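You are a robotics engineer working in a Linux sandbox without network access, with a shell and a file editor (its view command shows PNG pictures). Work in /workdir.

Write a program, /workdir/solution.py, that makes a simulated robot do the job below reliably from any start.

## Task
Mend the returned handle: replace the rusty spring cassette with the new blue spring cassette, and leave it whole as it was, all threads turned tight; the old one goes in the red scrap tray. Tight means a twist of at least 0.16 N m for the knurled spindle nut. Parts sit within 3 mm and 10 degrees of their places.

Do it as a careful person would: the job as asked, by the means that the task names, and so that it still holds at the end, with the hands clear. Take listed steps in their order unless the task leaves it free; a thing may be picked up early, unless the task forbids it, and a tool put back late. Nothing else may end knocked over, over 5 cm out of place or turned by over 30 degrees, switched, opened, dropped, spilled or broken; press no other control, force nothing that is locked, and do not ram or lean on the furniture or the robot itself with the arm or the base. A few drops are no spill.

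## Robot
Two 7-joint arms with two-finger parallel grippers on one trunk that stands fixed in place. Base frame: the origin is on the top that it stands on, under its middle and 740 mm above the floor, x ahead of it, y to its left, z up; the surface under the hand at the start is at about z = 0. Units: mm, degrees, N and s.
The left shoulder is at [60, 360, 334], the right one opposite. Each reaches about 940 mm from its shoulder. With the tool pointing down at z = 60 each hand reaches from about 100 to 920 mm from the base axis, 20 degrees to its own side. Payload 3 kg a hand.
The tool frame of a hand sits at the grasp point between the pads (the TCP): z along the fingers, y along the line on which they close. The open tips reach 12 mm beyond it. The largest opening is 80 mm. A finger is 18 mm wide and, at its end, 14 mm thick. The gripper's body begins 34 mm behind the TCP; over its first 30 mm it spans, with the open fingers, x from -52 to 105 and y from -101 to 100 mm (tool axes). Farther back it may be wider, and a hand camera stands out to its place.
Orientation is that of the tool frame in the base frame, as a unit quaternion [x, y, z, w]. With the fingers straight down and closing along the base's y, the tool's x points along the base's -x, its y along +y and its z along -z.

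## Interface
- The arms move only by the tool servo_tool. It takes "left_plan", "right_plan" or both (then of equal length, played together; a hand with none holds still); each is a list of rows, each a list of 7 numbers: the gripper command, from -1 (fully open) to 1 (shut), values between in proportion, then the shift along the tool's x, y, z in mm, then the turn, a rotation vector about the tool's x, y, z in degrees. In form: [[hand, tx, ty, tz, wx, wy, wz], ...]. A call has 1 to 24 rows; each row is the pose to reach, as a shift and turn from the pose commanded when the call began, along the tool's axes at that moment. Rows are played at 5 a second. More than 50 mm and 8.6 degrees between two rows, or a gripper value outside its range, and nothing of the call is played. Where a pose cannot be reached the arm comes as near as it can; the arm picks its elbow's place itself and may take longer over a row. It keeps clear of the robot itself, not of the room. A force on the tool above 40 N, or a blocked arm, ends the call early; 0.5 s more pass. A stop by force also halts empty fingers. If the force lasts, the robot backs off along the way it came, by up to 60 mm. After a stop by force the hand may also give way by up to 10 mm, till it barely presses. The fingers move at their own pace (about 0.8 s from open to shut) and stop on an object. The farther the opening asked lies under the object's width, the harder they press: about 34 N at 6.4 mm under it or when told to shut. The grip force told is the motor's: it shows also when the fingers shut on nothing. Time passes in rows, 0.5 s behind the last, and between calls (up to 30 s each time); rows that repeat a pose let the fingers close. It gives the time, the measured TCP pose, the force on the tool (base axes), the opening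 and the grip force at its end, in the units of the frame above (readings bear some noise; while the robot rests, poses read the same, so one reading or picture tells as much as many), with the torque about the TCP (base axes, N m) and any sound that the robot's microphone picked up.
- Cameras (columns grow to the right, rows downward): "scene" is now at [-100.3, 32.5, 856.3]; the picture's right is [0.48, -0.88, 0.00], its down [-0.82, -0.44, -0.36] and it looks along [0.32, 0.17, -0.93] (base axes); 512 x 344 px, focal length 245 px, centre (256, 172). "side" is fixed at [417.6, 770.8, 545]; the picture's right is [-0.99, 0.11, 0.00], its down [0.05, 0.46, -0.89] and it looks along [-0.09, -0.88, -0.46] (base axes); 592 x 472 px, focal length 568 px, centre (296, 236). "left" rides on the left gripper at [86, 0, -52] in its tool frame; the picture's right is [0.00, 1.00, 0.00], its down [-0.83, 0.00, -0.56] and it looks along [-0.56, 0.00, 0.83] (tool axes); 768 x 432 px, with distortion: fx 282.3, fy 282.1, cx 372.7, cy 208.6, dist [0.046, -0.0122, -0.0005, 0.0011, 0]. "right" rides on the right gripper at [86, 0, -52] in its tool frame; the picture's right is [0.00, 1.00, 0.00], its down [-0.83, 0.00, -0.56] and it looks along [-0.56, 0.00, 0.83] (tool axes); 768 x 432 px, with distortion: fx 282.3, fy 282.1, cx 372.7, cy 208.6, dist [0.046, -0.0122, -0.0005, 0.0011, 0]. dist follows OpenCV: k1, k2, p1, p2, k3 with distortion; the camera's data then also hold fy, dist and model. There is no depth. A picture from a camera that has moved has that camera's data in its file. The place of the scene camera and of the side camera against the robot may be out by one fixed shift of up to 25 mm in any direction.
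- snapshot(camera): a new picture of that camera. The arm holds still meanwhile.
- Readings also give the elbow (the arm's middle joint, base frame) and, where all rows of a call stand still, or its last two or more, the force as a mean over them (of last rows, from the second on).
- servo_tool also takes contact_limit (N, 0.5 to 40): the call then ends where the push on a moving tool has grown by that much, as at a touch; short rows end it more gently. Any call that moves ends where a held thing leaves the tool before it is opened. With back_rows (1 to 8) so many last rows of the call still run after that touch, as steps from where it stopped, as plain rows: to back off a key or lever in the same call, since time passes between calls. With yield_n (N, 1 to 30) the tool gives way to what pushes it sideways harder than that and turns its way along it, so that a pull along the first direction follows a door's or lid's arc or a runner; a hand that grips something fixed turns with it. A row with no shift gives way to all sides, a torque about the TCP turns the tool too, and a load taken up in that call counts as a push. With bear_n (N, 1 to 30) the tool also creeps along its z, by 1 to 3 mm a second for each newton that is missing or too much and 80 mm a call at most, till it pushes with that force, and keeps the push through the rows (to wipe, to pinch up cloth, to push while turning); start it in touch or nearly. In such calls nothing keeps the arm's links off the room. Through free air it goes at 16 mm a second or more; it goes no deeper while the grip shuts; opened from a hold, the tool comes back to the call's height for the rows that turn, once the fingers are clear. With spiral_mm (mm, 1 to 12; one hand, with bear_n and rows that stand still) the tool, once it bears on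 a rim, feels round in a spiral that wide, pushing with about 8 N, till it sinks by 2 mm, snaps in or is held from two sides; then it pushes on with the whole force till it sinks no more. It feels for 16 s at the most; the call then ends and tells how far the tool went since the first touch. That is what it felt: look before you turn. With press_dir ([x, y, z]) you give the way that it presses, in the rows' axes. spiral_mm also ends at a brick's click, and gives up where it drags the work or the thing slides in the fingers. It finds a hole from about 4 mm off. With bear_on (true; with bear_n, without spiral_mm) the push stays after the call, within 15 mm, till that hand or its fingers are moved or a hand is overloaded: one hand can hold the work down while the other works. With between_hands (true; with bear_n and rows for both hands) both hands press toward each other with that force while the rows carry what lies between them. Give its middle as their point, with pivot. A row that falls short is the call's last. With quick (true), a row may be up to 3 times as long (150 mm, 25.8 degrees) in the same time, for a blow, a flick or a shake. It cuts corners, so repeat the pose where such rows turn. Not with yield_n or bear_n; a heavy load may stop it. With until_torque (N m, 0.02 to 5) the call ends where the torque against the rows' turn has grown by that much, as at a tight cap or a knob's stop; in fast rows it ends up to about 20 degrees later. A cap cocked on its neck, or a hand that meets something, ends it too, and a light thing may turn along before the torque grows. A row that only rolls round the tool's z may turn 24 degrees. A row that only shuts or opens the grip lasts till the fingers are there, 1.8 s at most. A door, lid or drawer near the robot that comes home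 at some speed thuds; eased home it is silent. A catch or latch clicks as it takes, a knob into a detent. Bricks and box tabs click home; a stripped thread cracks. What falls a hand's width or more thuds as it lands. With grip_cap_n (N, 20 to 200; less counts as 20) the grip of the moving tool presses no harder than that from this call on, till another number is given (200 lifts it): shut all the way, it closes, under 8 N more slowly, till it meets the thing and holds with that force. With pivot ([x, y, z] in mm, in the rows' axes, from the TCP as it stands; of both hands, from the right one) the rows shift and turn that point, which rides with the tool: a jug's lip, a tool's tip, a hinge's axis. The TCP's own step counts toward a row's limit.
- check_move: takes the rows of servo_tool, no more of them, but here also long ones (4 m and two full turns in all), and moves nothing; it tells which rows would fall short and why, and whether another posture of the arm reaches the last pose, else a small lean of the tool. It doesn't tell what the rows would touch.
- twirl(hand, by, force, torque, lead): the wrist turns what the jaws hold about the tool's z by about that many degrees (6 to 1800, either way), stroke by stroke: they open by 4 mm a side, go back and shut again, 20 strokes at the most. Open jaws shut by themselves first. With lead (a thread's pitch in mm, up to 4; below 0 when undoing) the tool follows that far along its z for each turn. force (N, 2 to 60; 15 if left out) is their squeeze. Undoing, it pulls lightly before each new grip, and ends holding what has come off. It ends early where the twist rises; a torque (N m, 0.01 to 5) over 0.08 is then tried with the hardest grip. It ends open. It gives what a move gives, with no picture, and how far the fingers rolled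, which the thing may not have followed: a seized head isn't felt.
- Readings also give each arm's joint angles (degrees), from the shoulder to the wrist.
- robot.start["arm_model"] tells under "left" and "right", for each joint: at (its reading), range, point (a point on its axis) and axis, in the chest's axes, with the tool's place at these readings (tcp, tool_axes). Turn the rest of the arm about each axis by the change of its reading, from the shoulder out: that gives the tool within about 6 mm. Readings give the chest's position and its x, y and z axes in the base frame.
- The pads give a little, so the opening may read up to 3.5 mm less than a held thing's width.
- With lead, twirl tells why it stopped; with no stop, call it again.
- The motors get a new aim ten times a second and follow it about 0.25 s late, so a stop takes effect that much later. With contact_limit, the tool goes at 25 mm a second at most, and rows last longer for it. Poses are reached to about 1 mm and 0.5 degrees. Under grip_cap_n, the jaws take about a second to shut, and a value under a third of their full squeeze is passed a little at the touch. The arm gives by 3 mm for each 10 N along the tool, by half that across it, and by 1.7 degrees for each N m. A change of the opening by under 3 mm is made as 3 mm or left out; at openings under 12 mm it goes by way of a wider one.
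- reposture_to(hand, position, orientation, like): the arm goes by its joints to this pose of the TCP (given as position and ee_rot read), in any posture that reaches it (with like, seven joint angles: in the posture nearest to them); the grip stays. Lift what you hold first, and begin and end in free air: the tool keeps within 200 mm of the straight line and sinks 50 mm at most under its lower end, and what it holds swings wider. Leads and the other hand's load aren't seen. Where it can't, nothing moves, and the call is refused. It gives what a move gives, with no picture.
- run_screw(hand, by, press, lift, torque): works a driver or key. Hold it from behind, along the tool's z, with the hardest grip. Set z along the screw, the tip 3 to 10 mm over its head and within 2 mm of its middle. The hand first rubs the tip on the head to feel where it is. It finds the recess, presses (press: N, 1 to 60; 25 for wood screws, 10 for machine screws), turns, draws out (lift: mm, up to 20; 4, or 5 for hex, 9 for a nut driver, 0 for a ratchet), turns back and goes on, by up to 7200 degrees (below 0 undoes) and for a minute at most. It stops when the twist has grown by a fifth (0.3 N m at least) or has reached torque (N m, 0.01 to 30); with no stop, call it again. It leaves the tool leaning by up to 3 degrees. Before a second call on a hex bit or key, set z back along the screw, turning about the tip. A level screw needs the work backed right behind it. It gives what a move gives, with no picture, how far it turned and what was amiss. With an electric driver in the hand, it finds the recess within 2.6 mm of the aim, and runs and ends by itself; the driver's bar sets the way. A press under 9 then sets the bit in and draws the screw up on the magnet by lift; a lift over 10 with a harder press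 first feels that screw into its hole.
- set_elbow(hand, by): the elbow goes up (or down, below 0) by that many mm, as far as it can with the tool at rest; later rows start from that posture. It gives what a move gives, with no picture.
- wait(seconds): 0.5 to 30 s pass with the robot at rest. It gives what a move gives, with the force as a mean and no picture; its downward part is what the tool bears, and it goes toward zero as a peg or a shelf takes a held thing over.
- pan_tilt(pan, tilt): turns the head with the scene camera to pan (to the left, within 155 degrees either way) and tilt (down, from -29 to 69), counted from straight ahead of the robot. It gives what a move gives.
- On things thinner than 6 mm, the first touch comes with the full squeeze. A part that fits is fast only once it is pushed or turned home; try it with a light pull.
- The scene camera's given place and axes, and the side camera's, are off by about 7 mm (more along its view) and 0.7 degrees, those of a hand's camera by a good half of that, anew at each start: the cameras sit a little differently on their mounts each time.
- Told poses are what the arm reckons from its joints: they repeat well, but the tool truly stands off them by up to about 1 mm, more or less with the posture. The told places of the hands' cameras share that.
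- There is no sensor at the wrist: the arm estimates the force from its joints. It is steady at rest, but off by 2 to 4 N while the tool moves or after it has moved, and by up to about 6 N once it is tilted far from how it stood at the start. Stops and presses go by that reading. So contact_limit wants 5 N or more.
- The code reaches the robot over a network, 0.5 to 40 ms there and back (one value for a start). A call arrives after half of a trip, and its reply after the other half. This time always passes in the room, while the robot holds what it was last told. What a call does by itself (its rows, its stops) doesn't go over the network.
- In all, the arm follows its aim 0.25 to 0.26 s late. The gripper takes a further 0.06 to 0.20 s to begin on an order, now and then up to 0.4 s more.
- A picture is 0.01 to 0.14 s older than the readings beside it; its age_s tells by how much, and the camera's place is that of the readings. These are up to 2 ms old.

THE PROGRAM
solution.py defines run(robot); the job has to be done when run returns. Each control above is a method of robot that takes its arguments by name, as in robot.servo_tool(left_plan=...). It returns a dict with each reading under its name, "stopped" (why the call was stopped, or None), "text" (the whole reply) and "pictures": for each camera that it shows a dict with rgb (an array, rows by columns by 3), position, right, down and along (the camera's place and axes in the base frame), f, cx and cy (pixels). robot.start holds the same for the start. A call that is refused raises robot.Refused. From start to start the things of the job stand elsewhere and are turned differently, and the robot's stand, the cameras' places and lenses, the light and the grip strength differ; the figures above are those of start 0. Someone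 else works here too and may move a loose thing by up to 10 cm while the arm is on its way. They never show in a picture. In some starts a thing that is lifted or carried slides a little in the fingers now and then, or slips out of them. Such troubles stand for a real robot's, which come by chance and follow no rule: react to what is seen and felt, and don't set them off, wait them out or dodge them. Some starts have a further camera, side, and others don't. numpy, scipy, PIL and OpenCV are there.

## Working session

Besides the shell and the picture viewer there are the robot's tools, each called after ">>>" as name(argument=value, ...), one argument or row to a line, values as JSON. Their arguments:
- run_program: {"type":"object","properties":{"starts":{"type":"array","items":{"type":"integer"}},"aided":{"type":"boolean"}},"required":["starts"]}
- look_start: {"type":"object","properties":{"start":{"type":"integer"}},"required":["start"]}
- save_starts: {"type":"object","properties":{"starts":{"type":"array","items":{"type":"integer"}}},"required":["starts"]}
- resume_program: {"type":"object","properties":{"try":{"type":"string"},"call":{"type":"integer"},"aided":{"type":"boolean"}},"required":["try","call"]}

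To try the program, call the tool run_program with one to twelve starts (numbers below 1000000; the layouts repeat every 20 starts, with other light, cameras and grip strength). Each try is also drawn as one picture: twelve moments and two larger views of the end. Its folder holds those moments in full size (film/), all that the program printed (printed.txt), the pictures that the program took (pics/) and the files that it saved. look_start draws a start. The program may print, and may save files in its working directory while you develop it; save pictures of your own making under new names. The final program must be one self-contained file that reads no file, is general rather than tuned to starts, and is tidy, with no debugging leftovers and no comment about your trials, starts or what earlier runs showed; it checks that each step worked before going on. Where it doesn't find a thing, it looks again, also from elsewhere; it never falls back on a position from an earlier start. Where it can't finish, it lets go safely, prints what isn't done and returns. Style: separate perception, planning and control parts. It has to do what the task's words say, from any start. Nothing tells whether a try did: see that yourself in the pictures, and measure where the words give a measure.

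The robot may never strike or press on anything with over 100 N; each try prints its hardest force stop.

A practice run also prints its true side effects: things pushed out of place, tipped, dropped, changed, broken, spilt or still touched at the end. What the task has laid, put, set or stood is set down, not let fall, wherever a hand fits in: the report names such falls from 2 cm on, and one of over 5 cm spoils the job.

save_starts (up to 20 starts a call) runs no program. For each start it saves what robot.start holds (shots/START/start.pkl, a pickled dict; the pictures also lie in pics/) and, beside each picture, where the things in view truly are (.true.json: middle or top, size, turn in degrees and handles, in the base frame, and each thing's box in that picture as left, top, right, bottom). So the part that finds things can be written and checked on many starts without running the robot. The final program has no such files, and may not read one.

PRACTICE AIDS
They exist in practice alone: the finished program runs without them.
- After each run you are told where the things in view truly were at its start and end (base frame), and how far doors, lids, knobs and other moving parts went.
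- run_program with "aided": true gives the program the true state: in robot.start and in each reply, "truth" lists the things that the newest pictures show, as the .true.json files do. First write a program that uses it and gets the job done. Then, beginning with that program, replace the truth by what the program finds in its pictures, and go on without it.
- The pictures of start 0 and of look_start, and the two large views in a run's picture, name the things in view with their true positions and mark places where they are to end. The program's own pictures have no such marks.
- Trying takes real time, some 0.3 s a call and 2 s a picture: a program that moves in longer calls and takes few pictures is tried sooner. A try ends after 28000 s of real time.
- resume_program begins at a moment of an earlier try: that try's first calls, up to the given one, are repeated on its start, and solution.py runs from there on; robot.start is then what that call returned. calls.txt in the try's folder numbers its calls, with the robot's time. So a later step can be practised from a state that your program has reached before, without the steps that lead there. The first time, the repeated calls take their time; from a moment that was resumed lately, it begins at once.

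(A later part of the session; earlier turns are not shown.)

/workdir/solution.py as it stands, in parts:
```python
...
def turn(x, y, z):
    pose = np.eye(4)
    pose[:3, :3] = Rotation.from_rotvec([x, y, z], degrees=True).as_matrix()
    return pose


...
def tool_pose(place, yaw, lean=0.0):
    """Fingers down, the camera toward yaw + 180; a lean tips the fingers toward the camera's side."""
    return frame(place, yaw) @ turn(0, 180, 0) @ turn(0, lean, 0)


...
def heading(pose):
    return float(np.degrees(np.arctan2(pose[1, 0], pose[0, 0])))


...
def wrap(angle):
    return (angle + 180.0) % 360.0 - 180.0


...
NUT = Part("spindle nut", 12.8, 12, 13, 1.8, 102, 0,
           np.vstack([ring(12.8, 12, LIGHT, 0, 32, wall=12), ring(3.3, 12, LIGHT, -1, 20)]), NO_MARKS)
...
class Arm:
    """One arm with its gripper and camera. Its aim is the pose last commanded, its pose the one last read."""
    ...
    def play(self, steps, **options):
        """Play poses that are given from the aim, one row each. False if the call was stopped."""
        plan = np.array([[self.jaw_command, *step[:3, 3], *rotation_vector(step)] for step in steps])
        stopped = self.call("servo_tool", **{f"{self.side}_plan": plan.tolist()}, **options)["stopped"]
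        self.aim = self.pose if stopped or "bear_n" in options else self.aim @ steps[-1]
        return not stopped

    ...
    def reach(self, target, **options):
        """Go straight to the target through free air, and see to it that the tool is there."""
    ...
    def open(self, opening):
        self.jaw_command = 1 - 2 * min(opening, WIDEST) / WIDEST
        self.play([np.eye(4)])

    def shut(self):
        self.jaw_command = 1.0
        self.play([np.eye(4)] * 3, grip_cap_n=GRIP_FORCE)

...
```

```bash
cd /workdir && cat > dev/lg.sh <<'EOF'
#!/bin/bash
# lg.sh RUN FROM_PATTERN N
cd /workdir; grep -v "^\.\.\.\." runs/$1/printed.txt | sed 's/stopped in row \([0-9]*\) ([a-z]* hand):/row\1/; s/; the commanded pose is now the measured one//; s/grip_cap_n/cap/; s/contact_limit/cl/; s/ spring cassette//; s/ q f/ f/' | grep -A${3:-30} -m1 -- "$2" | cut -c1-${4:-200}
EOF
chmod +x dev/lg.sh; dev/lg.sh 016_start1 "Done: put the rusty" 140
```

```text
Done: put the rusty cassette in the scrap tray
  leg blue ('left', '(356.0 -271.9 15.5 y-49.1 t0.0)', 'aside 0', 'direct', 'cost 0.0') 0.0s
   #89 326s l repos  (345.6 257.8 200.3 y0.5 t30.1) q[16, -12, -1, 152, 8, 70, 11] f[1.  1.2 0.7] op57.4/0  dq 1
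   #90 328s l repos  (447.6 20.3 214.2 y-24.3 t15.2) q[38, 11, 3, 121, 4, 63, 14] f[0.7 0.3 0.4] op57.4/0  dq 3
   #91 330s l repos  (355.7 -272.2 200.4 y-49.0 t0.2) q[64, 34, 1, 90, -1, 56, 17] f[0.5 1.5 0.9] op57.4/0  dq 1
   #92 330s l repos  (355.9 -271.9 90.8 y-49.0 t0.1) q[64, 43, 2, 91, -2, 46, 17] f[1.  1.8 0.4] op57.4/0  dq 2
   #93 look left 
  find blue 12 (355.6 -271.9 0.0 y-48.8 t0.0) share 1.00 TRUE [358.0, -275.0, 7.0] y-49.0 t0 0.1s
   #94 331s l servo1  (356.1 -272.0 90.6 y-49.0 t0.1) f[1.1 1.5 0.8] op57.4/0  
   #95 332s l servo2  (355.5 -271.7 55.4 y-49.0 t0.1) f[ 1.2 -0.8  1.2] op57.4/0  
   #96 335s l servo9 {'cl': 10} (355.5 -272.2 15.6 y-49.0 t0.1) f[3.  0.1 2.2] op57.4/0  
   #97 337s l servo3 {'cap': 40.0} (355.4 -272.1 15.4 y-49.0 t0.1) f[3.  0.3 2.1] op36.9/40  
   #98 look left 
  inhand blue (356.8 -274.2 -0.5 y-50.3 t1.8) d_tool [-2.5  -0.32  0.47] rot [ 0.02 -1.79 -1.47] px 2.81 share 0.71 TRUE [358.0, -276.0, 7.0] y-49.0 t0
   #99 338s l servo2  (356.0 -271.7 59.8 y-49.0 t0.1) f[1.  1.2 0. ] op36.9/40  
   #100 339s l repos  (355.4 -270.9 149.5 y-49.0 t0.1) q[64, 38, 1, 92, -1, 51, 17] f[ 0.4  0.1 -0.2] op36.9/40  dq 0
   #101 340s l repos  (341.7 -155.3 152.1 y-69.6 t0.4) q[61, 21, 1, 119, 0, 40, -8] f[ 0.7  0.6 -0.6] op36.9/40  dq 0
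   #102 342s l repos  (299.6 -19.4 139.6 y-89.7 t0.2) q[54, 4, 3, 147, 0, 29, -32] f[-0.2  0.7 -0.2] op36.9/40  dq 4
   #103 look left 
  inhand blue (298.8 -22.5 123.6 y-90.4 t1.9) d_tool [-0.54 -0.46  0.1 ] rot [ 0.   -0.06  0.57] px 1.65 share 0.71 TRUE [299.0, -24.0, 131.0] y-90.0 t0
   #104 345s l servo24 {'cl': 7} (299.8 -19.7 116.3 y-89.7 t0.2) f[0.4 0.7 1.7] op36.9/39 row14 TOUCH 
   #105 350s l servo2 {'bear_n': 8, 'spiral_mm': 3} (300.2 -18.3 95.3 y-89.7 t0.2) f[1.2 1.1 1.1] op36.9/40 the left tool went since the first touch: [0.4, 1.3, -20.8] | row2 it sank and bears again, 
   #106 350s l servo1  (300.2 -18.3 95.3 y-89.7 t0.2) f[1.  1.1 0.7] op57.8/0  
   #107 352s l servo3  (299.8 -17.7 170.4 y-89.8 t0.3) f[ 1.  -1.1  0.4] op57.8/0  
   #108 look left 
  spindle blue (300.0 -19.9 80.5 y-89.0 t0.0) dz 0.5 share 0.87 TRUE [300.0, -23.0, 87.0] y-90.0 t0
Done: fit the blue cassette
  leg stop cam ('left', '(300.0 -76.6 93.8 y-89.6 t0.0)', 'aside 0', 'direct', 'cost 0.0') 0.0s
   #109 353s l servo3  (299.2 -77.0 168.7 y-89.8 t0.2) f[ 1.5 -0.5  1.6] op57.8/0  
   #110 look left 
  find stop cam 12 (300.0 -76.8 80.0 y90.2 t0.0) share 0.81 TRUE [300.0, -74.0, 85.0] y-90.0 t0 0.1s
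   #111 354s l servo1  (299.3 -76.7 168.7 y-89.8 t0.2) f[ 1.7 -0.5  1.6] op46.7/0  
   #112 355s l servo2  (299.5 -77.2 134.5 y-89.7 t0.2) f[1.5 1.2 1.3] op46.7/0  
   #113 357s l servo9 {'cl': 10} (299.7 -76.9 93.8 y-89.8 t0.2) f[0.8 1.4 1.1] op46.7/0  
   #114 359s l servo3 {'cap': 40.0} (299.7 -76.9 93.9 y-89.8 t0.2) f[0.9 1.3 1. ] op25.5/40  
   #115 look left 
  inhand stop cam (298.8 -79.2 79.1 y89.6 t1.1) d_tool [-2.37 -0.93  0.86] rot [-0.01  1.15 -0.59] px 3.27 share 0.72 TRUE [299.0, -74.0, 85.0] y-91.0 t0
   #116 361s l servo8  (299.5 -76.4 139.3 y-89.8 t0.2) f[1.7 1.6 0.5] op25.5/40  
   #117 362s l repos  (299.6 -19.8 138.6 y-89.8 t0.2) q[51, 4, 7, 148, -1, 28, -32] f[ 0.7 -0.3  0.1] op25.5/40  dq 7
   #118 look left 
  inhand stop cam (298.8 -21.6 124.0 y89.2 t1.2) d_tool [ 0.49  0.07 -0.1 ] rot [-0.    0.01 -0.41] px 0.65 share 0.73 TRUE [299.0, -17.0, 129.0] y-91.0 t0
   #119 365s l servo17 {'cl': 7} (300.4 -20.2 115.1 y-89.8 t0.2) f[0.  0.3 1.1] op25.5/40 row14 TOUCH 
   #120 369s l servo2 {'bear_n': 8, 'spiral_mm': 3} (300.3 -18.9 106.8 y-89.7 t0.3) f[-0.5  1.3  1.6] op25.5/40 the left tool went since the first touch: [0.2, 1.3, -8.0] | row2 it sank and bears agai
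   #121 370s l servo1  (300.3 -18.9 106.7 y-89.7 t0.3) f[-0.6  1.4  1.2] op46.4/0  
   #122 371s l servo4  (300.6 -18.3 182.2 y-89.7 t0.3) f[ 2.   0.1 -0.1] op46.4/0  
   #123 look left 
  spindle stop cam (300.0 -19.9 92.3 y89.4 t0.0) dz -0.7 share 0.74 TRUE [300.0, -16.0, 98.0] y-91.0 t0
Done: fit the stop cam
  leg spindle nut ('left', '(298.9 33.8 93.8 y-89.8 t0.0)', 'aside 0', 'direct', 'cost 0.0') 0.1s
   #124 372s l servo3  (299.1 33.5 168.6 y-89.7 t0.4) f[1.9 0.6 0.9] op46.4/0  
   #125 look left 
  find spindle nut 12 (298.9 33.5 80.0 y-119.8 t0.0) share 0.81 TRUE [299.0, 33.0, 86.0] y-113.0 t0 0.0s
   #126 373s l servo1  (298.9 33.2 168.5 y-89.7 t0.3) f[2.  0.7 0.8] op46.4/0  
   #127 374s l servo2  (299.2 33.4 133.5 y-89.8 t0.3) f[0.9 0.7 1. ] op46.4/0  
   #128 376s l servo9 {'cl': 10} (299.1 33.4 93.7 y-89.8 t0.2) f[0.9 0.1 1.4] op46.4/0  
   #129 378s l servo3 {'cap': 40.0} (299.1 33.5 93.7 y-89.8 t0.2) f[0.9 0.2 1.7] op24.7/40  
   #130 look left 
  inhand spindle nut (298.5 33.3 79.8 y-119.9 t0.4) d_tool [-0.24 -0.65  0.19] rot [ 0.2  -0.34 -0.11] px 2.11 share 0.83 TRUE [299.0, 33.0, 86.0] y-113.0 t0
   #131 380s l servo8  (298.8 33.4 138.7 y-89.8 t0.2) f[0.7 1.4 0.2] op24.7/40  
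   #132 381s l repos  (299.4 -19.5 138.7 y-104.6 t0.4) q[48, 4, 9, 148, 0, 28, -47] f[ 1.4  0.1 -0.4] op24.7/40  dq 9
   #133 look left 
  inhand spindle nut (297.5 -23.4 122.6 y-134.8 t1.8) d_tool [-3.98 -0.2   2.23] rot [ 0.6  -1.04 -0.14] px 0.90 share 0.63 TRUE [299.0, -20.0, 131.0] y-128.0 t1
   #134 384s l servo13 {'cl': 6} (300.1 -20.2 121.7 y-104.8 t0.3) f[ 0.9 -0.2  1.6] op24.7/40 row13 TOUCH 
   #135 434s l twirl {'by': 720, 'force': 15, 'lead': 1.0} (299.9 -19.5 120.5 y-105.4 t1.0) q[32, 8, 24, 148, -6, 25, -44] f[0.9 0.7 0.3] op38.8/0 fingers rolled: 720.0 | strokes: 6 
   #136 476s l twirl {'by': 720, 'force': 15, 'lead': 1.0} (300.1 -19.7 119.6 y74.2 t0.8) q[-12, 19, 64, 146, -34, 30, -205] f[ 1.4  1.7 -0.3] op38.8/0 fingers rolled: 720.0 | strokes: 5 
   #137 527s l twirl {'by': 720, 'force': 15, 'lead': 1.0} (300.3 -19.8 118.6 y73.3 t0.7) q[-17, 24, 69, 145, -42, 34, -200] f[1.8 0.4 0.1] op39.5/0 fingers rolled: 720.0 | strokes: 5 
   #138 564s l twirl {'by': 192.0, 'force': 15, 'lead': 1.0} (300.1 -20.2 118.2 y-104.3 t0.4) q[17, 10, 39, 147, -14, 27, -36] f[1.2 1.4 0.3] op39.5/0 fingers rolled: 57.0 | strokes: 4 | stopped: it t
   #139 565s l servo1  (300.1 -20.2 118.2 y-104.3 t0.4) f[1.2 1.3 0.4] op35.3/0  
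   #140 566s l servo3  (300.1 -19.7 115.2 y-84.2 t0.3) f[0.3 1.  0.2] op35.3/0  
   #141 568s l servo3 {'cap': 40.0} (300.3 -19.7 115.2 y-84.1 t0.3) f[0.3 2.  1.6] op25.1/40  
   #142 569s l servo3  (300.4 -19.7 115.3 y-129.3 t0.3) f[ 2.7 -0.6 -0.4] op24.7/40  
   #143 570s l servo1  (300.4 -19.7 115.2 y-129.3 t0.3) f[ 2.   0.1 -0.5] op35.7/0  
   #144 570s l servo1  (300.4 -19.7 115.3 y-129.3 t0.3) f[ 2.   0.1 -0.5] op35.7/0  
   #145 572s l servo6  (299.4 -19.5 115.3 y-84.1 t0.2) f[0.  0.4 0.5] op35.7/0  
   #146 574s l servo3 {'cap': 40.0} (300.1 -19.4 115.5 y-84.1 t0.2) f[ 2.4 -0.2  0.2] op25.1/40  
   #147 575s l servo3  (300.3 -19.4 115.7 y-129.4 t0.1) f[ 2.4 -1.6  0.1] op24.7/39  
   #148 576s l servo1  (300.2 -19.3 115.5 y-129.1 t0.2) f[ 1.3 -0.3  0.1] op35.3/0  
   #149 576s l servo1  (300.3 -19.4 115.5 y-129.1 t0.2) f[ 1.3 -0.4  0.1] op35.3/0  
   #150 578s l servo6  (299.7 -19.1 115.4 y-83.8 t0.3) f[2.5 0.5 0.5] op35.3/0  
   #151 579s l servo3 {'cap': 40.0} (300.0 -19.1 115.5 y-83.8 t0.3) f[4.5 0.3 0.1] op25.1/39  
   #152 580s l servo3  (299.9 -19.9 115.7 y-129.3 t0.1) f[ 1.3 -1.5 -1.3] op24.7/40  
   #153 581s l servo1  (299.9 -19.9 115.6 y-129.3 t0.1) f[ 1.  -0.5 -1.3] op35.7/0  
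   #154 582s l servo1  (299.9 -19.9 115.6 y-129.3 t0.1) f[ 1.1 -0.6 -1.4] op35.7/0  
   #155 584s l servo6  (300.2 -19.6 115.5 y-83.9 t0.4) f[1.8 1.  0.6] op35.7/0  
   #156 585s l servo3 {'cap': 40.0} (300.1 -19.4 115.4 y-84.0 t0.2) f[0.8 0.9 0.4] op25.1/40  
   #157 586s l servo3  (300.2 -19.6 115.7 y-129.1 t0.6) f[1.1 1.6 1.2] op24.7/40  
   #158 587s l servo1  (300.2 -19.6 115.6 y-129.1 t0.4) f[1.6 0.9 0. ] op35.7/0  
   #159 588s l servo1  (300.2 -19.6 115.6 y-129.1 t0.6) f[1.6 0.9 0.2] op35.7/0  
   #160 590s l servo6  (300.1 -19.3 115.4 y-84.0 t0.2) f[1.1 1.4 1. ] op35.7/0  
   #161 591s l servo3 {'cap': 40.0} (300.1 -19.3 115.4 y-84.0 t0.2) f[0.3 1.7 2.1] op25.1/40  
   #162 592s l servo3  (300.4 -19.3 115.6 y-129.1 t0.0) f[ 3.2  0.2 -0.4] op24.7/40  
   #163 593s l servo1  (299.2 -19.6 115.6 y-129.1 t0.0) f[ 2.6  0.7 -0.3] op35.7/0  
   #164 594s l servo1  (299.3 -19.6 115.6 y-129.1 t0.0) f[ 2.6  0.8 -0.4] op35.7/0  
   #165 596s l servo6  (299.5 -19.5 115.4 y-83.9 t0.1) f[0.8 2.4 1.3] op35.7/0  
   #166 597s l servo3 {'cap': 40.0} (300.0 -19.1 115.5 y-83.8 t0.1) f[3.1 1.8 1.2] op25.1/40  
   #167 598s l servo3  (300.0 -20.0 115.4 y-129.6 t0.1) f[ 1.1 -2.2 -0.5] op24.7/40  
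   #168 599s l servo1  (300.0 -18.9 115.5 y-129.1 t0.1) f[ 0.7  0.  -1.2] op35.7/0  
   #169 600s l servo1  (300.0 -19.0 115.5 y-129.1 t0.1) f[ 0.8 -0.2 -1.2] op35.7/0  
   #170 601s l servo6  (300.0 -19.3 115.2 y-84.0 t0.2) f[0.5 0.6 0.1] op35.7/0  
   #171 603s l servo3 {'cap': 40.0} (300.3 -19.3 115.2 y-83.9 t0.2) f[2.5 0.2 0. ] op25.1/40  
   #172 604s l servo3  (300.3 -19.8 115.4 y-129.2 t0.3) f[ 1.9 -1.4  0.1] op24.7/40  
   #173 605s l servo1  (300.3 -19.7 115.3 y-129.2 t0.3) f[ 1.4 -1.  -0.3] op35.7/0  
   #174 606s l servo1  (300.3 -19.8 115.4 y-129.2 t0.3) f[ 1.3 -1.  -0.2] op35.7/0  
   #175 607s l servo6  (299.3 -19.6 115.3 y-84.0 t0.2) f[1.  2.1 0.9] op35.7/0  
   #176 609s l servo3 {'cap': 40.0} (300.2 -19.7 115.2 y-84.0 t0.1) f[1.6 1.3 1.1] op25.1/40  
   #177 610s l servo3  (300.5 -19.5 115.4 y-129.1 t0.2) f[1.2 1.2 1.2] op24.7/40  
   #178 611s l servo1  (300.5 -19.5 115.3 y-129.1 t0.2) f[0.6 1.6 1.2] op35.7/0  
twists [ 0.01  0.05 -0.07 -0.04 -0.09  0.   -0.04  0.  ] -0.02264363723722151
   #179 612s l servo1  (300.5 -19.5 115.3 y-129.1 t0.2) f[0.4 1.7 1.3] op45.6/0  
   #180 613s l servo3  (300.2 -20.4 191.2 y-129.1 t0.1) f[ 0.5 -0.7 -1.1] op45.6/0  
   #181 look left 
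  spindle spindle nut (300.0 -19.9 100.6 y0.2 t0.0) dz -1.4 share 0.90 TRUE [300.0, -20.0, 108.0] y-118.0 t0
Done: fit the nut and turn it tight
  leg dust cup ('left', '(139.5 -79.8 28.0 y0.0 t0.0)', 'aside 0', 'direct', 'cost 0.0') 0.1s
   #182 616s l repos  (218.6 -65.4 154.0 y-64.4 t2.4) q[40, 3, 29, 147, 2, 30, 3] f[1.7 0.4 0.2] op45.6/0  dq 6
   #183 619s l repos  (140.2 -80.1 102.4 y0.1 t0.3) q[75, 10, 4, 148, -2, 23, 81] f[ 1.4  0.9 -0.1] op45.6/0  dq 5
   #184 look left 
  find dust cup 12 (139.5 -79.7 0.0 y0.0 t0.0) share 0.77 TRUE [140.0, -80.0, 20.0] y-90.0 t0 0.0s
   #185 620s l servo1  (139.2 -79.9 102.6 y-0.0 t0.3) f[1.2 1.1 0.2] op75.6/0  
   #186 621s l servo2  (139.2 -79.7 68.0 y0.1 t0.3) f[1.5 0.6 0. ] op75.6/0  
   #187 623s l servo9 {'cl': 10} (139.9 -79.7 27.6 y-0.0 t0.3) f[ 0.6 -0.9 -0.8] op75.6/0  
   #188 624s l servo3 {'cap': 40.0} (140.0 -79.7 27.6 y0.1 t0.3) f[ 0.7 -0.7 -0.7] op55.9/40  
   #189 look left 
  inhand dust cup (140.2 -79.2 0.6 y-3.3 t2.3) d_tool [-0.7   0.57 -0.62] rot [ 0.07 -2.28 -3.27] px 6.32 share 0.51 TRUE [140.0, -80.0, 20.0] y-90.0 t0
   #190 625s l servo2  (139.4 -79.1 73.1 y-0.0 t0.3) f[ 1.7  0.6 -0.7] op55.9/40  
   #191 626s l repos  (139.6 -79.1 150.8 y0.1 t0.3) q[77, 2, 2, 148, 0, 30, 80] f[ 1.6  0.3 -0.2] op55.9/40  dq 0
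   #192 628s l repos  (301.0 -18.8 151.9 y30.3 t0.3) q[65, 2, -7, 147, 1, 30, 87] f[ 1.4 -0.5 -0.7] op55.9/40  dq 7
   #193 look left 
  inhand dust cup (300.6 -18.5 126.9 y26.9 t3.0) d_tool [ 0.49 -0.04 -2.02] rot [ 0.04 -0.66  0.  ] px 6.84 share 0.31 TRUE [301.0, -19.0, 145.0] y-60.0 t0
   #194 633s l servo23 {'cl': 8} (300.3 -19.8 109.0 y30.3 t0.3) f[1.6 0.1 0.9] op55.9/40 row23 TOUCH 
   #195 636s l servo10 {'bear_n': 30} (299.9 -20.0 107.6 y30.3 t0.4) f[-4.3 10.5 30. ] op55.9/40 heard: snap 
   #196 636s l servo1  (299.9 -20.0 107.6 y30.3 t0.4) f[-4.2 10.4 30. ] op55.9/39  
   #197 638s l servo1  (299.9 -19.9 107.6 y30.3 t0.4) f[2.3 0.7 0.4] op76.0/0  
   #198 639s l servo4  (300.3 -18.9 172.3 y30.3 t0.5) f[0.7 2.5 0.7] op76.0/0  
   #199 640s l servo1  (300.0 -20.0 182.8 y30.4 t0.1) f[0.5 1.8 0.9] op76.0/0  
   #200 look left 
  spindle dust cup (300.0 -19.9 79.7 y0.2 t0.0) dz -0.3 share 0.62 TRUE [300.0, -20.0, 100.0] y-60.0 t0
Done: press on the dust cup
   #201 642s l repos  (471.6 195.5 253.2 y36.6 t0.6) q[25, -12, -4, 144, 0, 48, 58] f[1.  0.3 0.7] op76.0/0  dq 1
   #202 644s l repos  (470.8 463.0 322.4 y43.4 t0.6) q[-12, -21, -2, 142, 0, 58, 30] f[1.9 0.4 0.1] op76.0/0  dq 0
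   #203 646s l repos  (310.4 660.1 388.0 y50.1 t0.3) q[-50, -30, 0, 140, 0, 70, 0] f[ 0.4 -0.3 -0.3] op76.0/0  dq 0
```

```bash
cd /workdir && grep -n "trying again\|twists\|  leg" runs/016_*/printed.txt | cut -c6-210 | awk '!s[substr($0,1,10) substr($0,index($0,".txt:")+9)]++'
```

```text
016_start1/printed.txt:34:  leg dust cup ('left', '(299.8 -19.4 108.0 y0.2 t0.0)', 'aside 0', 'direct', 'cost 1.2') 0.3s
016_start1/printed.txt:56:  leg spindle nut ('left', '(299.8 -19.4 115.8 y0.2 t0.0)', 'aside 0', 'direct', 'cost 0.0') 0.1s
016_start1/printed.txt:81:  leg stop cam ('left', '(299.9 -19.9 106.8 y-89.8 t0.0)', 'aside 0', 'direct', 'cost 0.0') 0.0s
016_start1/printed.txt:101:  leg rusty spring cassette ('left', '(300.0 -24.4 98.8 y-89.8 t30.0)', 'aside 0', 'direct', 'cost 4.6') 6.9s
016_start1/printed.txt:122:  leg blue spring cassette ('left', '(356.0 -271.9 15.5 y-49.1 t0.0)', 'aside 0', 'direct', 'cost 0.0') 0.0s
016_start1/printed.txt:148:  leg stop cam ('left', '(300.0 -76.6 93.8 y-89.6 t0.0)', 'aside 0', 'direct', 'cost 0.0') 0.0s
016_start1/printed.txt:169:  leg spindle nut ('left', '(298.9 33.8 93.8 y-89.8 t0.0)', 'aside 0', 'direct', 'cost 0.0') 0.1s
016_start1/printed.txt:228:twists [ 0.01  0.05 -0.07 -0.04 -0.09  0.   -0.04  0.  ] -0.02264363723722151
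016_start1/printed.txt:234:  leg dust cup ('left', '(139.5 -79.8 28.0 y0.0 t0.0)', 'aside 0', 'direct', 'cost 0.0') 0.1s
016_start2/printed.txt:35:  leg dust cup ('left', '(249.5 -20.5 108.0 y0.3 t0.0)', 'aside 0', 'direct', 'cost 2.5') 0.2s
016_start2/printed.txt:58:  leg spindle nut ('left', '(249.5 -20.5 115.8 y0.3 t0.0)', 'aside 0', 'direct', 'cost 0.7') 0.1s
016_start2/printed.txt:83:  leg stop cam ('left', '(250.0 -20.4 106.8 y-89.7 t0.0)', 'aside 0', 'direct', 'cost 0.0') 0.0s
016_start2/printed.txt:103:  leg rusty spring cassette ('left', '(250.0 -21.9 96.9 y-89.7 t10.0)', 'aside 0', 'relay', 'cost 3.8') 6.0s
016_start2/printed.txt:122:  leg rusty spring cassette ('right', '(380.0 240.0 15.5 y0.0 t0.0)', 'aside 0', 'direct', 'cost 0.0') 3.6s
016_start2/printed.txt:161:  leg blue spring cassette ('left', '(186.7 -256.8 18.8 y-18.6 t30.0)', 'aside 0', 'relay', 'cost 5.0') 2.8s
016_start2/printed.txt:170:blue spring cassette: reposture_to was refused: it found no way there; nothing moved; trying again
016_start2/printed.txt:183:  leg blue spring cassette ('left', '(184.8 -262.6 18.8 y-18.5 t30.0)', 'aside 0', 'relay', 'cost 5.0') 2.8s
016_start2/printed.txt:195:  leg blue spring cassette ('left', '(185.2 -262.5 18.8 y-19.0 t30.0)', 'aside 0', 'relay', 'cost 5.0') 2.9s
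016_start2/printed.txt:207:  leg blue spring cassette ('left', '(185.0 -262.3 18.8 y-18.2 t30.0)', 'aside 0', 'relay', 'cost 5.0') 2.8s
016_start2/printed.txt:219:  leg blue spring cassette ('left', '(185.2 -262.4 18.8 y-18.2 t30.0)', 'aside 0', 'relay', 'cost 5.0') 2.8s
016_start2/printed.txt:231:  leg blue spring cassette ('left', '(185.1 -262.4 18.8 y-17.8 t30.0)', 'aside 0', 'relay', 'cost 5.0') 2.8s
016_start2/printed.txt:243:  leg blue spring cassette ('left', '(185.0 -262.6 18.8 y-17.5 t30.0)', 'aside 0', 'relay', 'cost 5.0') 2.8s
016_start2/printed.txt:255:  leg blue spring cassette ('left', '(185.0 -262.6 18.8 y-18.2 t30.0)', 'aside 0', 'relay', 'cost 5.0') 2.7s
016_start2/printed.txt:267:  leg blue spring cassette ('left', '(185.2 -262.8 18.8 y-18.5 t30.0)', 'aside 0', 'relay', 'cost 5.0') 2.7s
016_start2/printed.txt:279:  leg blue spring cassette ('left', '(185.0 -262.7 18.8 y-19.2 t30.0)', 'aside 0', 'relay', 'cost 5.0') 2.6s
016_start3/printed.txt:32:  leg dust cup ('left', '(300.4 -70.1 108.0 y-0.3 t0.0)', 'aside 0', 'direct', 'cost 2.8') 0.5s
016_start3/printed.txt:55:  leg spindle nut ('left', '(300.4 -70.1 115.8 y-0.3 t0.0)', 'aside 0', 'direct', 'cost 0.0') 0.1s
016_start3/printed.txt:80:  leg stop cam ('left', '(300.1 -70.0 106.8 y-90.3 t0.0)', 'aside 0', 'direct', 'cost 0.0') 0.0s
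016_start3/printed.txt:101:stop cam: the arm was stopped: stopped (left hand): the held thing left the tool; the commanded pose is now the measured one; trying again
016_start3/printed.txt:110:  leg stop cam ('left', '(301.0 -133.4 93.8 y-91.9 t0.0)', 'aside 0', 'direct', 'cost 2.3') 1.5s
016_start3/printed.txt:130:  leg rusty spring cassette ('left', '(300.1 -73.0 98.0 y-90.3 t20.0)', 'aside 0', 'direct', 'cost 3.7') 1.0s
016_start3/printed.txt:150:  leg blue spring cassette ('left', '(184.6 -82.9 15.5 y14.0 t0.0)', 'aside 0', 'relay', 'cost 3.8') 3.3s
016_start3/printed.txt:173:blue spring cassette: something is in the way; trying again
016_start3/printed.txt:183:  leg blue spring cassette ('left', '(139.2 -159.3 15.5 y143.9 t0.0)', 'aside 0', 'direct', 'cost 0.0') 0.0s
016_start3/printed.txt:204:  leg stop cam ('left', '(300.7 -128.3 93.8 y-90.0 t0.0)', 'aside 0', 'direct', 'cost 0.0') 0.0s
016_start3/printed.txt:224:  leg spindle nut ('left', '(302.0 -15.7 93.8 y-90.3 t0.0)', 'aside 0', 'direct', 'cost 0.0') 0.1s
016_start3/printed.txt:283:twists [0.17 0.27 0.15 0.08 0.11 0.17 0.27 0.06] 0.16015840277549623
016_start3/printed.txt:289:  leg dust cup ('left', '(421.0 160.6 28.0 y-30.0 t0.0)', 'aside 0', 'direct', 'cost 0.0') 0.1s
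016_start4/printed.txt:34:  leg dust cup ('left', '(299.5 -19.0 108.0 y-0.7 t0.0)', 'aside 0', 'direct', 'cost 1.2') 0.3s
016_start4/printed.txt:57:  leg spindle nut ('left', '(299.5 -19.0 115.8 y-0.7 t0.0)', 'aside 0', 'direct', 'cost 0.0') 0.1s
016_start4/printed.txt:82:  leg stop cam ('left', '(300.2 -20.0 106.8 y-90.7 t0.0)', 'aside 0', 'direct', 'cost 0.0') 0.0s
016_start4/printed.txt:102:  leg rusty spring cassette ('left', '(300.2 -20.0 95.5 y-90.7 t0.0)', 'aside 0', 'relay', 'cost 3.5') 6.8s
016_start4/printed.txt:114:rusty spring cassette: the arm was stopped: stopped (left hand): the held thing left the tool; the commanded pose is now the measured one; trying again
016_start4/printed.txt:123:  leg rusty spring cassette ('right', '(401.6 134.2 15.5 y-0.9 t0.0)', 'aside 0', 'direct', 'cost 4.5') 7.6s
016_start4/printed.txt:153:rusty spring cassette: the arm was stopped: stopped (right hand): the held thing left the tool; the commanded pose is now the measured one; trying again
016_start4/printed.txt:162:  leg rusty spring cassette ('right', '(399.7 174.9 18.0 y-159.0 t20.0)', 'aside -18', 'direct', 'cost 8.2') 11.1s
016_start4/printed.txt:186:  leg blue spring cassette ('left', '(352.0 -230.4 15.5 y149.7 t0.0)', 'aside 0', 'direct', 'cost 0.1') 0.1s
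016_start4/printed.txt:219:  leg stop cam ('left', '(300.3 -77.3 93.8 y-91.0 t0.0)', 'aside 0', 'direct', 'cost 0.0') 0.0s
016_start4/printed.txt:240:  leg spindle nut ('left', '(301.5 35.4 93.8 y-90.7 t0.0)', 'aside 0', 'direct', 'cost 0.0') 0.1s
016_start4/printed.txt:299:twists [0.18 0.28 0.19 0.28 0.17 0.37 0.22 0.29] 0.2476391073732331
016_start4/printed.txt:305:  leg dust cup ('left', '(140.9 -78.7 28.0 y0.0 t0.0)', 'aside 0', 'direct', 'cost 0.0') 0.1s
016_start7/printed.txt:33:  leg dust cup ('left', '(299.4 -20.5 108.0 y0.0 t0.0)', 'aside 0', 'direct', 'cost 1.2') 0.2s
016_start7/printed.txt:55:  leg spindle nut ('left', '(299.4 -20.5 115.8 y0.0 t0.0)', 'aside 0', 'direct', 'cost 0.0') 0.1s
016_start7/printed.txt:80:  leg stop cam ('left', '(300.4 -19.8 106.8 y-90.0 t0.0)', 'aside 0', 'direct', 'cost 0.0') 0.0s
016_start7/printed.txt:100:  leg rusty spring cassette ('left', '(300.4 -21.4 96.9 y-90.0 t10.0)', 'aside 0', 'relay', 'cost 4.4') 6.2s
016_start7/printed.txt:120:  leg rusty spring cassette ('right', '(420.0 320.0 15.5 y-30.0 t0.0)', 'aside 0', 'direct', 'cost 0.0') 3.1s
016_start7/printed.txt:147:rusty spring cassette: reposture_to was refused: it found no way there; nothing moved; trying again
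016_start8/printed.txt:34:  leg dust cup ('left', '(250.0 -70.4 108.0 y-0.6 t0.0)', 'aside 0', 'direct', 'cost 1.2') 0.3s
016_start8/printed.txt:56:  leg spindle nut ('left', '(250.0 -70.4 115.8 y-0.6 t0.0)', 'aside 0', 'direct', 'cost 0.0') 0.1s
016_start8/printed.txt:81:  leg stop cam ('left', '(249.7 -69.8 106.8 y-90.6 t0.0)', 'aside 0', 'direct', 'cost 0.0') 0.0s
016_start8/printed.txt:101:  leg rusty spring cassette ('left', '(249.7 -69.8 95.5 y-90.6 t0.0)', 'aside 0', 'relay', 'cost 2.1') 5.7s
016_start8/printed.txt:120:  leg rusty spring cassette ('right', '(380.0 120.0 15.5 y0.0 t0.0)', 'aside 0', 'direct', 'cost 0.0') 3.7s
016_start8/printed.txt:157:  leg blue spring cassette ('left', '(365.8 -184.7 15.5 y-152.3 t0.0)', 'aside 0', 'direct', 'cost 1.1') 0.0s
016_start8/printed.txt:190:  leg stop cam ('left', '(250.1 -128.5 93.8 y-90.3 t0.0)', 'aside 0', 'direct', 'cost 0.0') 0.0s
016_start8/printed.txt:210:  leg spindle nut ('left', '(251.0 -16.8 93.8 y-90.6 t0.0)', 'aside 0', 'direct', 'cost 0.0') 0.1s
016_start8/printed.txt:269:twists [-0.05  0.07 -0.04  0.   -0.09 -0.05 -0.06 -0.06] -0.03474176895587625
016_start8/printed.txt:275:  leg dust cup ('left', '(100.9 -160.4 28.0 y-45.0 t0.0)', 'aside 0', 'direct', 'cost 0.0') 0.1s
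```

```bash
cd /workdir && for k in 3 4 8; do dev/lg.sh 016_start$k "twirl {'by': 720" 12 260; done; sed -n '132,142p' runs/016_start1/calls.txt; cat > dev/x1.py <<'EOF'

def run(robot):
    arm = Arm(robot, 'left')
    def nut():
        rep = robot.snapshot(camera='left'); t = [t for t in rep['truth'] if 'nut' in t['name']][0]; return t['centre'][2], t['yaw'], t['tilt']
    print('N', nut())
    upright = tool_pose((299.9, -19.9, 115.8), heading(arm.pose) + 180)
    for i in range(10):
        arm.open(NUT.opening - 10)
        arm.reach(upright @ turn(0, 0, -20))
        arm.shut(); t0 = arm.twist; o0 = arm.opening
        arm.play([turn(0, 0, angle) for angle in (15, 30, 45 + 3 * i)])
        loaded = arm.twist; y0 = heading(arm.pose); o1 = arm.opening
        arm.open(NUT.opening - 10)
        print('N', nut(), 'twist %.2f %.2f %.2f' % (t0, loaded, arm.twist), 'dyaw %.2f' % (heading(arm.pose) - y0), o0, o1)
EOF
cat src/*.py dev/x1.py > solution.py
```

```text
   #167 460s l twirl {'by': 720, 'force': 15, 'lead': 1.0} (299.4 -70.5 120.0 y89.5 t0.4) q[1, 24, 57, 137, -37, 35, -183] f[ 1.7 -1.4  2.7] op39.2/0 fingers rolled: 720.0 | strokes: 5 
   #168 512s l twirl {'by': 720, 'force': 15, 'lead': 1.0} (299.9 -68.7 119.1 y88.9 t0.4) q[-5, 28, 62, 136, -44, 38, -179] f[ 1.7 -1.   0.3] op39.6/0 fingers rolled: 720.0 | strokes: 5 
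   #169 571s l twirl {'by': 720, 'force': 15, 'lead': 1.0} (299.8 -70.2 118.2 y148.9 t0.8) q[4, 23, 54, 137, -36, 34, -125] f[ 3.  -1.8  0.7] op39.2/0 fingers rolled: 720.0 | strokes: 5 
   #170 603s l twirl {'by': 192.0, 'force': 15, 'lead': 1.0} (299.4 -71.0 118.2 y-126.1 t1.3) q[20, 17, 39, 138, -24, 30, -48] f[ 1.4 -0.9  0.8] op39.6/0 fingers rolled: 95.0 | strokes: 4 | stopped: it turns too hard, or the strokes slip, at about 0.49 N m 
   #171 604s l servo1  (299.4 -71.0 118.1 y-126.0 t1.3) f[ 1.4 -0.8  0.6] op35.6/0  
   #172 605s l servo3  (300.4 -69.7 115.5 y-105.8 t0.0) f[ 1.7 -0.8  0.4] op35.6/0  
   #173 606s l servo3 {'cap': 40.0} (300.0 -69.6 115.4 y-105.9 t0.1) f[ 1.7 -1.9  0.5] op24.8/44  
   #174 607s l servo3  (300.4 -70.0 115.8 y-151.0 t0.1) f[ 2.  -3.2  2. ] op24.8/44  
   #175 608s l servo1  (300.3 -68.9 115.8 y-151.0 t0.1) f[ 1.1 -0.3  1.8] op36.0/0  
   #176 609s l servo1  (300.3 -68.9 115.8 y-151.0 t0.1) f[ 0.9 -0.1  1.8] op36.0/0  
   #177 611s l servo6  (300.4 -68.9 115.4 y-105.5 t0.2) f[ 1.2 -2.7  0.9] op36.0/0  
   #178 612s l servo3 {'cap': 40.0} (300.2 -69.2 115.5 y-105.9 t0.2) f[ 1.1 -2.4  1.6] op24.8/44  
   #179 613s l servo3  (300.3 -69.9 116.0 y-150.7 t0.2) f[ 2.9 -2.3  1.8] op24.8/44  
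   #185 538s l twirl {'by': 720, 'force': 15, 'lead': 1.0} (299.7 -20.6 118.8 y-91.5 t0.6) q[36, 8, 21, 148, -6, 25, -29] f[0.3 1.1 0.3] op38.6/0 fingers rolled: 720.0 | strokes: 6 
   #186 581s l twirl {'by': 720, 'force': 15, 'lead': 1.0} (299.8 -19.7 118.2 y88.4 t0.8) q[-11, 19, 64, 146, -35, 30, -189] f[0.9 0.4 0.8] op38.6/0 fingers rolled: 720.0 | strokes: 5 
   #187 634s l twirl {'by': 720, 'force': 15, 'lead': 1.0} (300.0 -19.1 117.1 y87.8 t0.4) q[-15, 23, 67, 145, -41, 32, -186] f[0.5 0.8 0.5] op39.3/0 fingers rolled: 720.0 | strokes: 5 
   #188 672s l twirl {'by': 192.0, 'force': 15, 'lead': 1.0} (300.1 -19.3 116.9 y-107.5 t0.4) q[15, 10, 40, 147, -14, 26, -40] f[1.1 1.1 1. ] op39.3/0 fingers rolled: 63.0 | strokes: 4 | stopped: it turns too hard, or the strokes slip, at about 0.55 N m 
   #189 674s l servo1  (300.1 -19.3 116.9 y-107.5 t0.4) f[1.1 1.2 0.9] op35.4/0  
   #190 675s l servo3  (300.1 -20.2 115.6 y-87.2 t0.2) f[ 3.3 -0.1  0.2] op35.4/0  
   #191 676s l servo3 {'cap': 40.0} (299.7 -20.3 115.7 y-87.7 t0.2) f[ 0.8 -0.6 -0.4] op24.9/42  
   #192 677s l servo3  (299.8 -19.7 115.7 y-132.2 t0.3) f[-2.4  2.4  1.2] op25.1/41  
   #193 678s l servo1  (299.8 -19.7 115.7 y-132.2 t0.3) f[0.5 1.3 1.1] op36.0/0  
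   #194 679s l servo1  (299.8 -19.7 115.7 y-132.2 t0.3) f[0.5 1.3 1.1] op36.0/0  
   #195 681s l servo6  (300.3 -20.1 115.6 y-87.2 t0.2) f[0.7 0.8 0.5] op36.0/0  
   #196 682s l servo3 {'cap': 40.0} (299.7 -20.2 115.5 y-87.7 t0.2) f[-1.6  0.6  0.6] op24.5/42  
   #197 684s l servo3  (299.8 -19.7 115.6 y-132.4 t0.2) f[-1.8  0.5  0.9] op25.1/42  
   #170 501s l twirl {'by': 720, 'force': 15, 'lead': 1.0} (249.7 -69.9 118.9 y-90.6 t0.1) q[43, 11, 22, 143, -9, 27, -18] f[-1.9  0.2  0.8] op38.9/0 fingers rolled: 720.0 | strokes: 6 
   #171 544s l twirl {'by': 720, 'force': 15, 'lead': 1.0} (249.5 -69.8 117.8 y88.5 t0.4) q[0, 24, 62, 141, -39, 34, -177] f[-1.8 -0.1 -0.1] op38.9/0 fingers rolled: 720.0 | strokes: 5 
   #172 596s l twirl {'by': 720, 'force': 15, 'lead': 1.0} (249.5 -70.3 118.2 y88.4 t1.0) q[-4, 27, 66, 140, -46, 37, -173] f[-2.   1.1 -1.4] op38.9/0 fingers rolled: 720.0 | strokes: 5 
   #173 634s l twirl {'by': 192.0, 'force': 15, 'lead': 1.0} (249.5 -70.1 117.9 y-141.9 t0.9) q[19, 15, 45, 142, -23, 29, -59] f[-2.6  1.7 -0.2] op39.6/0 fingers rolled: 51.0 | strokes: 4 | stopped: it turns too hard, or the strokes slip, at about 0.45 N m 
   #174 635s l servo1  (249.5 -70.1 117.8 y-141.9 t0.9) f[-2.7  1.4 -0.3] op35.5/0  
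   #175 636s l servo3  (250.3 -69.8 115.4 y-121.7 t0.2) f[-2.5  0.1  0.4] op35.5/0  
   #176 637s l servo3 {'cap': 40.0} (249.9 -69.7 115.2 y-121.7 t0.2) f[-5.6  2.9  1.4] op25.2/43  
   #177 638s l servo3  (249.9 -70.0 115.7 y-166.8 t0.4) f[-2.1 -1.5  0.6] op24.4/43  
   #178 639s l servo1  (249.9 -70.0 115.7 y-166.9 t0.3) f[-2.8  0.1  0.4] op35.5/0  
   #179 640s l servo1  (249.9 -70.0 115.7 y-166.8 t0.3) f[-3.   0.1  0.4] op35.5/0  
   #180 642s l servo6  (250.1 -69.9 115.6 y-121.6 t0.1) f[-1.9  1.2  0. ] op35.5/0  
   #181 643s l servo3 {'cap': 40.0} (249.7 -69.8 115.6 y-121.7 t0.1) f[-2.6  1.2  0. ] op25.2/43  
   #182 644s l servo3  (250.0 -69.9 116.1 y-166.9 t0.1) f[-2.9  0.7  3.6] op24.4/44  
132 380.9 s reposture_to
133 380.9 s snapshot
134 384.2 s servo_tool
135 434.4 s twirl
136 476.1 s twirl
137 526.9 s twirl
138 563.9 s twirl
139 565.1 s servo_tool
140 566.2 s servo_tool
141 567.5 s servo_tool
142 568.6 s servo_tool
```

>>> resume_program(
  try="016_start1",
  call=138,
  aided=true,
)

```text
start 1: the program crashed; ended at 592 s after 29 calls; force stops 0; side effects: spindle nut is still touched; picture: runs/017_start1/film.png
truly, at the start (base frame, mm): blue spring cassette middle [358.0, -275.0, 7.0], turned -49.0 degrees; dust cup middle [300.0, -20.0, 100.0], turned -90.0 degrees; red scrap tray top [290.0, 260.0, 4.0], turned -90.0 degrees; returns carton middle [620.0, 410.0, 65.0], turned -88.0 degrees; handle leaflet middle [539.0, 37.0, 133.0], turned -80.0 degrees; foam block middle [870.0, 340.0, 130.0]; test bin middle [620.0, -500.0, 38.0], turned -93.0 degrees; red scrap tray middle [290.0, 260.0, 13.0], turned -90.0 degrees
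truly, at the end (base frame, mm): blue spring cassette middle [300.0, -23.0, 87.0], turned -90.0 degrees; stop cam middle [300.0, -16.0, 98.0], turned -91.0 degrees; knurled spindle nut middle [300.0, -20.0, 108.0], turned -118.0 degrees; dust cup middle [140.0, -80.0, 20.0], turned -90.0 degrees; rusty spring cassette middle [305.0, 256.0, 11.0], turned 0.0 degrees; red scrap tray top [290.0, 260.0, 4.0], turned -90.0 degrees; handle leaflet middle [539.0, 37.0, 133.0], turned -80.0 degrees; red scrap tray middle [290.0, 260.0, 13.0], turned -90.0 degrees
N (108.0, -116.0, 0)
N (108.0, -117.0, 0) twist 0.00 -0.22 -0.14 dyaw 0.00 25.1 24.7
N (108.0, -117.0, 0) twist -0.21 -0.29 -0.12 dyaw 0.00 25.1 24.7
N (108.0, -118.0, 0) twist -0.26 -0.48 -0.22 dyaw -0.51 25.1 24.7
N (108.0, -118.0, 0) twist -0.12 -0.37 0.05 dyaw -0.47 25.1 24.7
Traceback (most recent call last):
  File "solution.py", line 1377, in run
    arm.play([turn(0, 0, angle) for angle in (15, 30, 45 + 3 * i)])
    ~~~~~~~~^^^^^^^^^^^^^^^^^^^^^^^^^^^^^^^^^^^^^^^^^^^^^^^^^^^^^^^
  File "solution.py", line 939, in play
    stopped = self.call("servo_tool", **{f"{self.side}_plan": plan.tolist()}, **options)["stopped"]
              ~~~~~~~~~^^^^^^^^^^^^^^^^^^^^^^^^^^^^^^^^^^^^^^^^^^^^^^^^^^^^^^^^^^^^^^^^^
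  File "solution.py", line 929, in call
    raise Mishap(f"{control} was refused: {refusal}") from None
<run_path>.Mishap: servo_tool was refused: row 3 steps farther than a row can; nothing moved
```

```bash
cd /workdir && cat > dev/x1.py <<'EOF'

def run(robot):
    arm = Arm(robot, 'left')
    def nut():
        rep = robot.snapshot(camera='left'); t = [t for t in rep['truth'] if 'nut' in t['name']][0]; return t['yaw']
    upright = tool_pose((299.9, -19.9, 115.8), heading(arm.pose) + 180)
    for grip, rate in ((0, 8), (0, 4), (1, 8), (1, 4)):
        for tq in ((0.12, 0.16, 0.2, 0.25) if not grip else (0.2, 0.25, 0.3, 0.4, 0.5)):
            res = []
            for i in range(4):
                arm.open(NUT.opening - 10)
                arm.reach(upright @ turn(0, 0, -20 + 4 * i))
                if grip: arm.shut()
                y0 = heading(arm.pose)
                done = arm.play([turn(0, 0, a) for a in np.arange(rate, 41, rate)], until_torque=tq)
                res.append('--' if done else '%.0f' % wrap(y0 - heading(arm.pose)))
            print('grip', grip, 'rate', rate, 'tq', tq, res, nut() if grip else '')
EOF
cat src/*.py dev/x1.py > solution.py
```

```text
(no output)
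```

>>> resume_program(
  try="016_start1",
  call=138,
  aided=true,
)

```text
start 1: the program ran to its end; ended at 892 s after 266 calls; force stops 0; side effects: spindle nut is still touched; picture: runs/018_start1/film.png
truly, at the start (base frame, mm): blue spring cassette middle [358.0, -275.0, 7.0], turned -49.0 degrees; dust cup middle [300.0, -20.0, 100.0], turned -90.0 degrees; red scrap tray top [290.0, 260.0, 4.0], turned -90.0 degrees; returns carton middle [620.0, 410.0, 65.0], turned -88.0 degrees; handle leaflet middle [539.0, 37.0, 133.0], turned -80.0 degrees; foam block middle [870.0, 340.0, 130.0]; test bin middle [620.0, -500.0, 38.0], turned -93.0 degrees; red scrap tray middle [290.0, 260.0, 13.0], turned -90.0 degrees
truly, at the end (base frame, mm): blue spring cassette middle [300.0, -23.0, 87.0], turned -90.0 degrees; stop cam middle [300.0, -16.0, 98.0], turned -91.0 degrees; knurled spindle nut middle [300.0, -20.0, 108.0], turned -120.0 degrees; dust cup middle [140.0, -80.0, 20.0], turned -90.0 degrees; rusty spring cassette middle [305.0, 256.0, 11.0], turned 0.0 degrees; red scrap tray top [290.0, 260.0, 4.0], turned -90.0 degrees; handle leaflet middle [539.0, 37.0, 133.0], turned -80.0 degrees; red scrap tray middle [290.0, 260.0, 13.0], turned -90.0 degrees
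grip 0 rate 8 tq 0.12 ['--', '--', '37', '31'] 
grip 0 rate 8 tq 0.16 ['12', '--', '--', '--'] 
grip 0 rate 8 tq 0.2 ['--', '--', '--', '--'] 
grip 0 rate 8 tq 0.25 ['--', '--', '--', '--'] 
grip 0 rate 4 tq 0.12 ['5', '5', '22', '13'] 
grip 0 rate 4 tq 0.16 ['--', '--', '--', '--'] 
grip 0 rate 4 tq 0.2 ['--', '--', '--', '--'] 
grip 0 rate 4 tq 0.25 ['--', '--', '--', '--'] 
grip 1 rate 8 tq 0.2 ['1', '1', '9', '5'] -116.0
grip 1 rate 8 tq 0.25 ['1', '4', '3', '1'] -113.0
grip 1 rate 8 tq 0.3 ['17', '12', '9', '5'] -116.0
grip 1 rate 8 tq 0.4 ['20', '15', '12', '7'] -117.0
grip 1 rate 8 tq 0.5 ['--', '--', '--', '12'] -118.0
grip 1 rate 4 tq 0.2 ['1', '2', '10', '6'] -118.0
grip 1 rate 4 tq 0.25 ['21', '2', '10', '7'] -118.0
grip 1 rate 4 tq 0.3 ['1', '16', '11', '8'] -118.0
grip 1 rate 4 tq 0.4 ['22', '17', '14', '11'] -119.0
grip 1 rate 4 tq 0.5 ['23', '--', '--', '--'] -120.0
```

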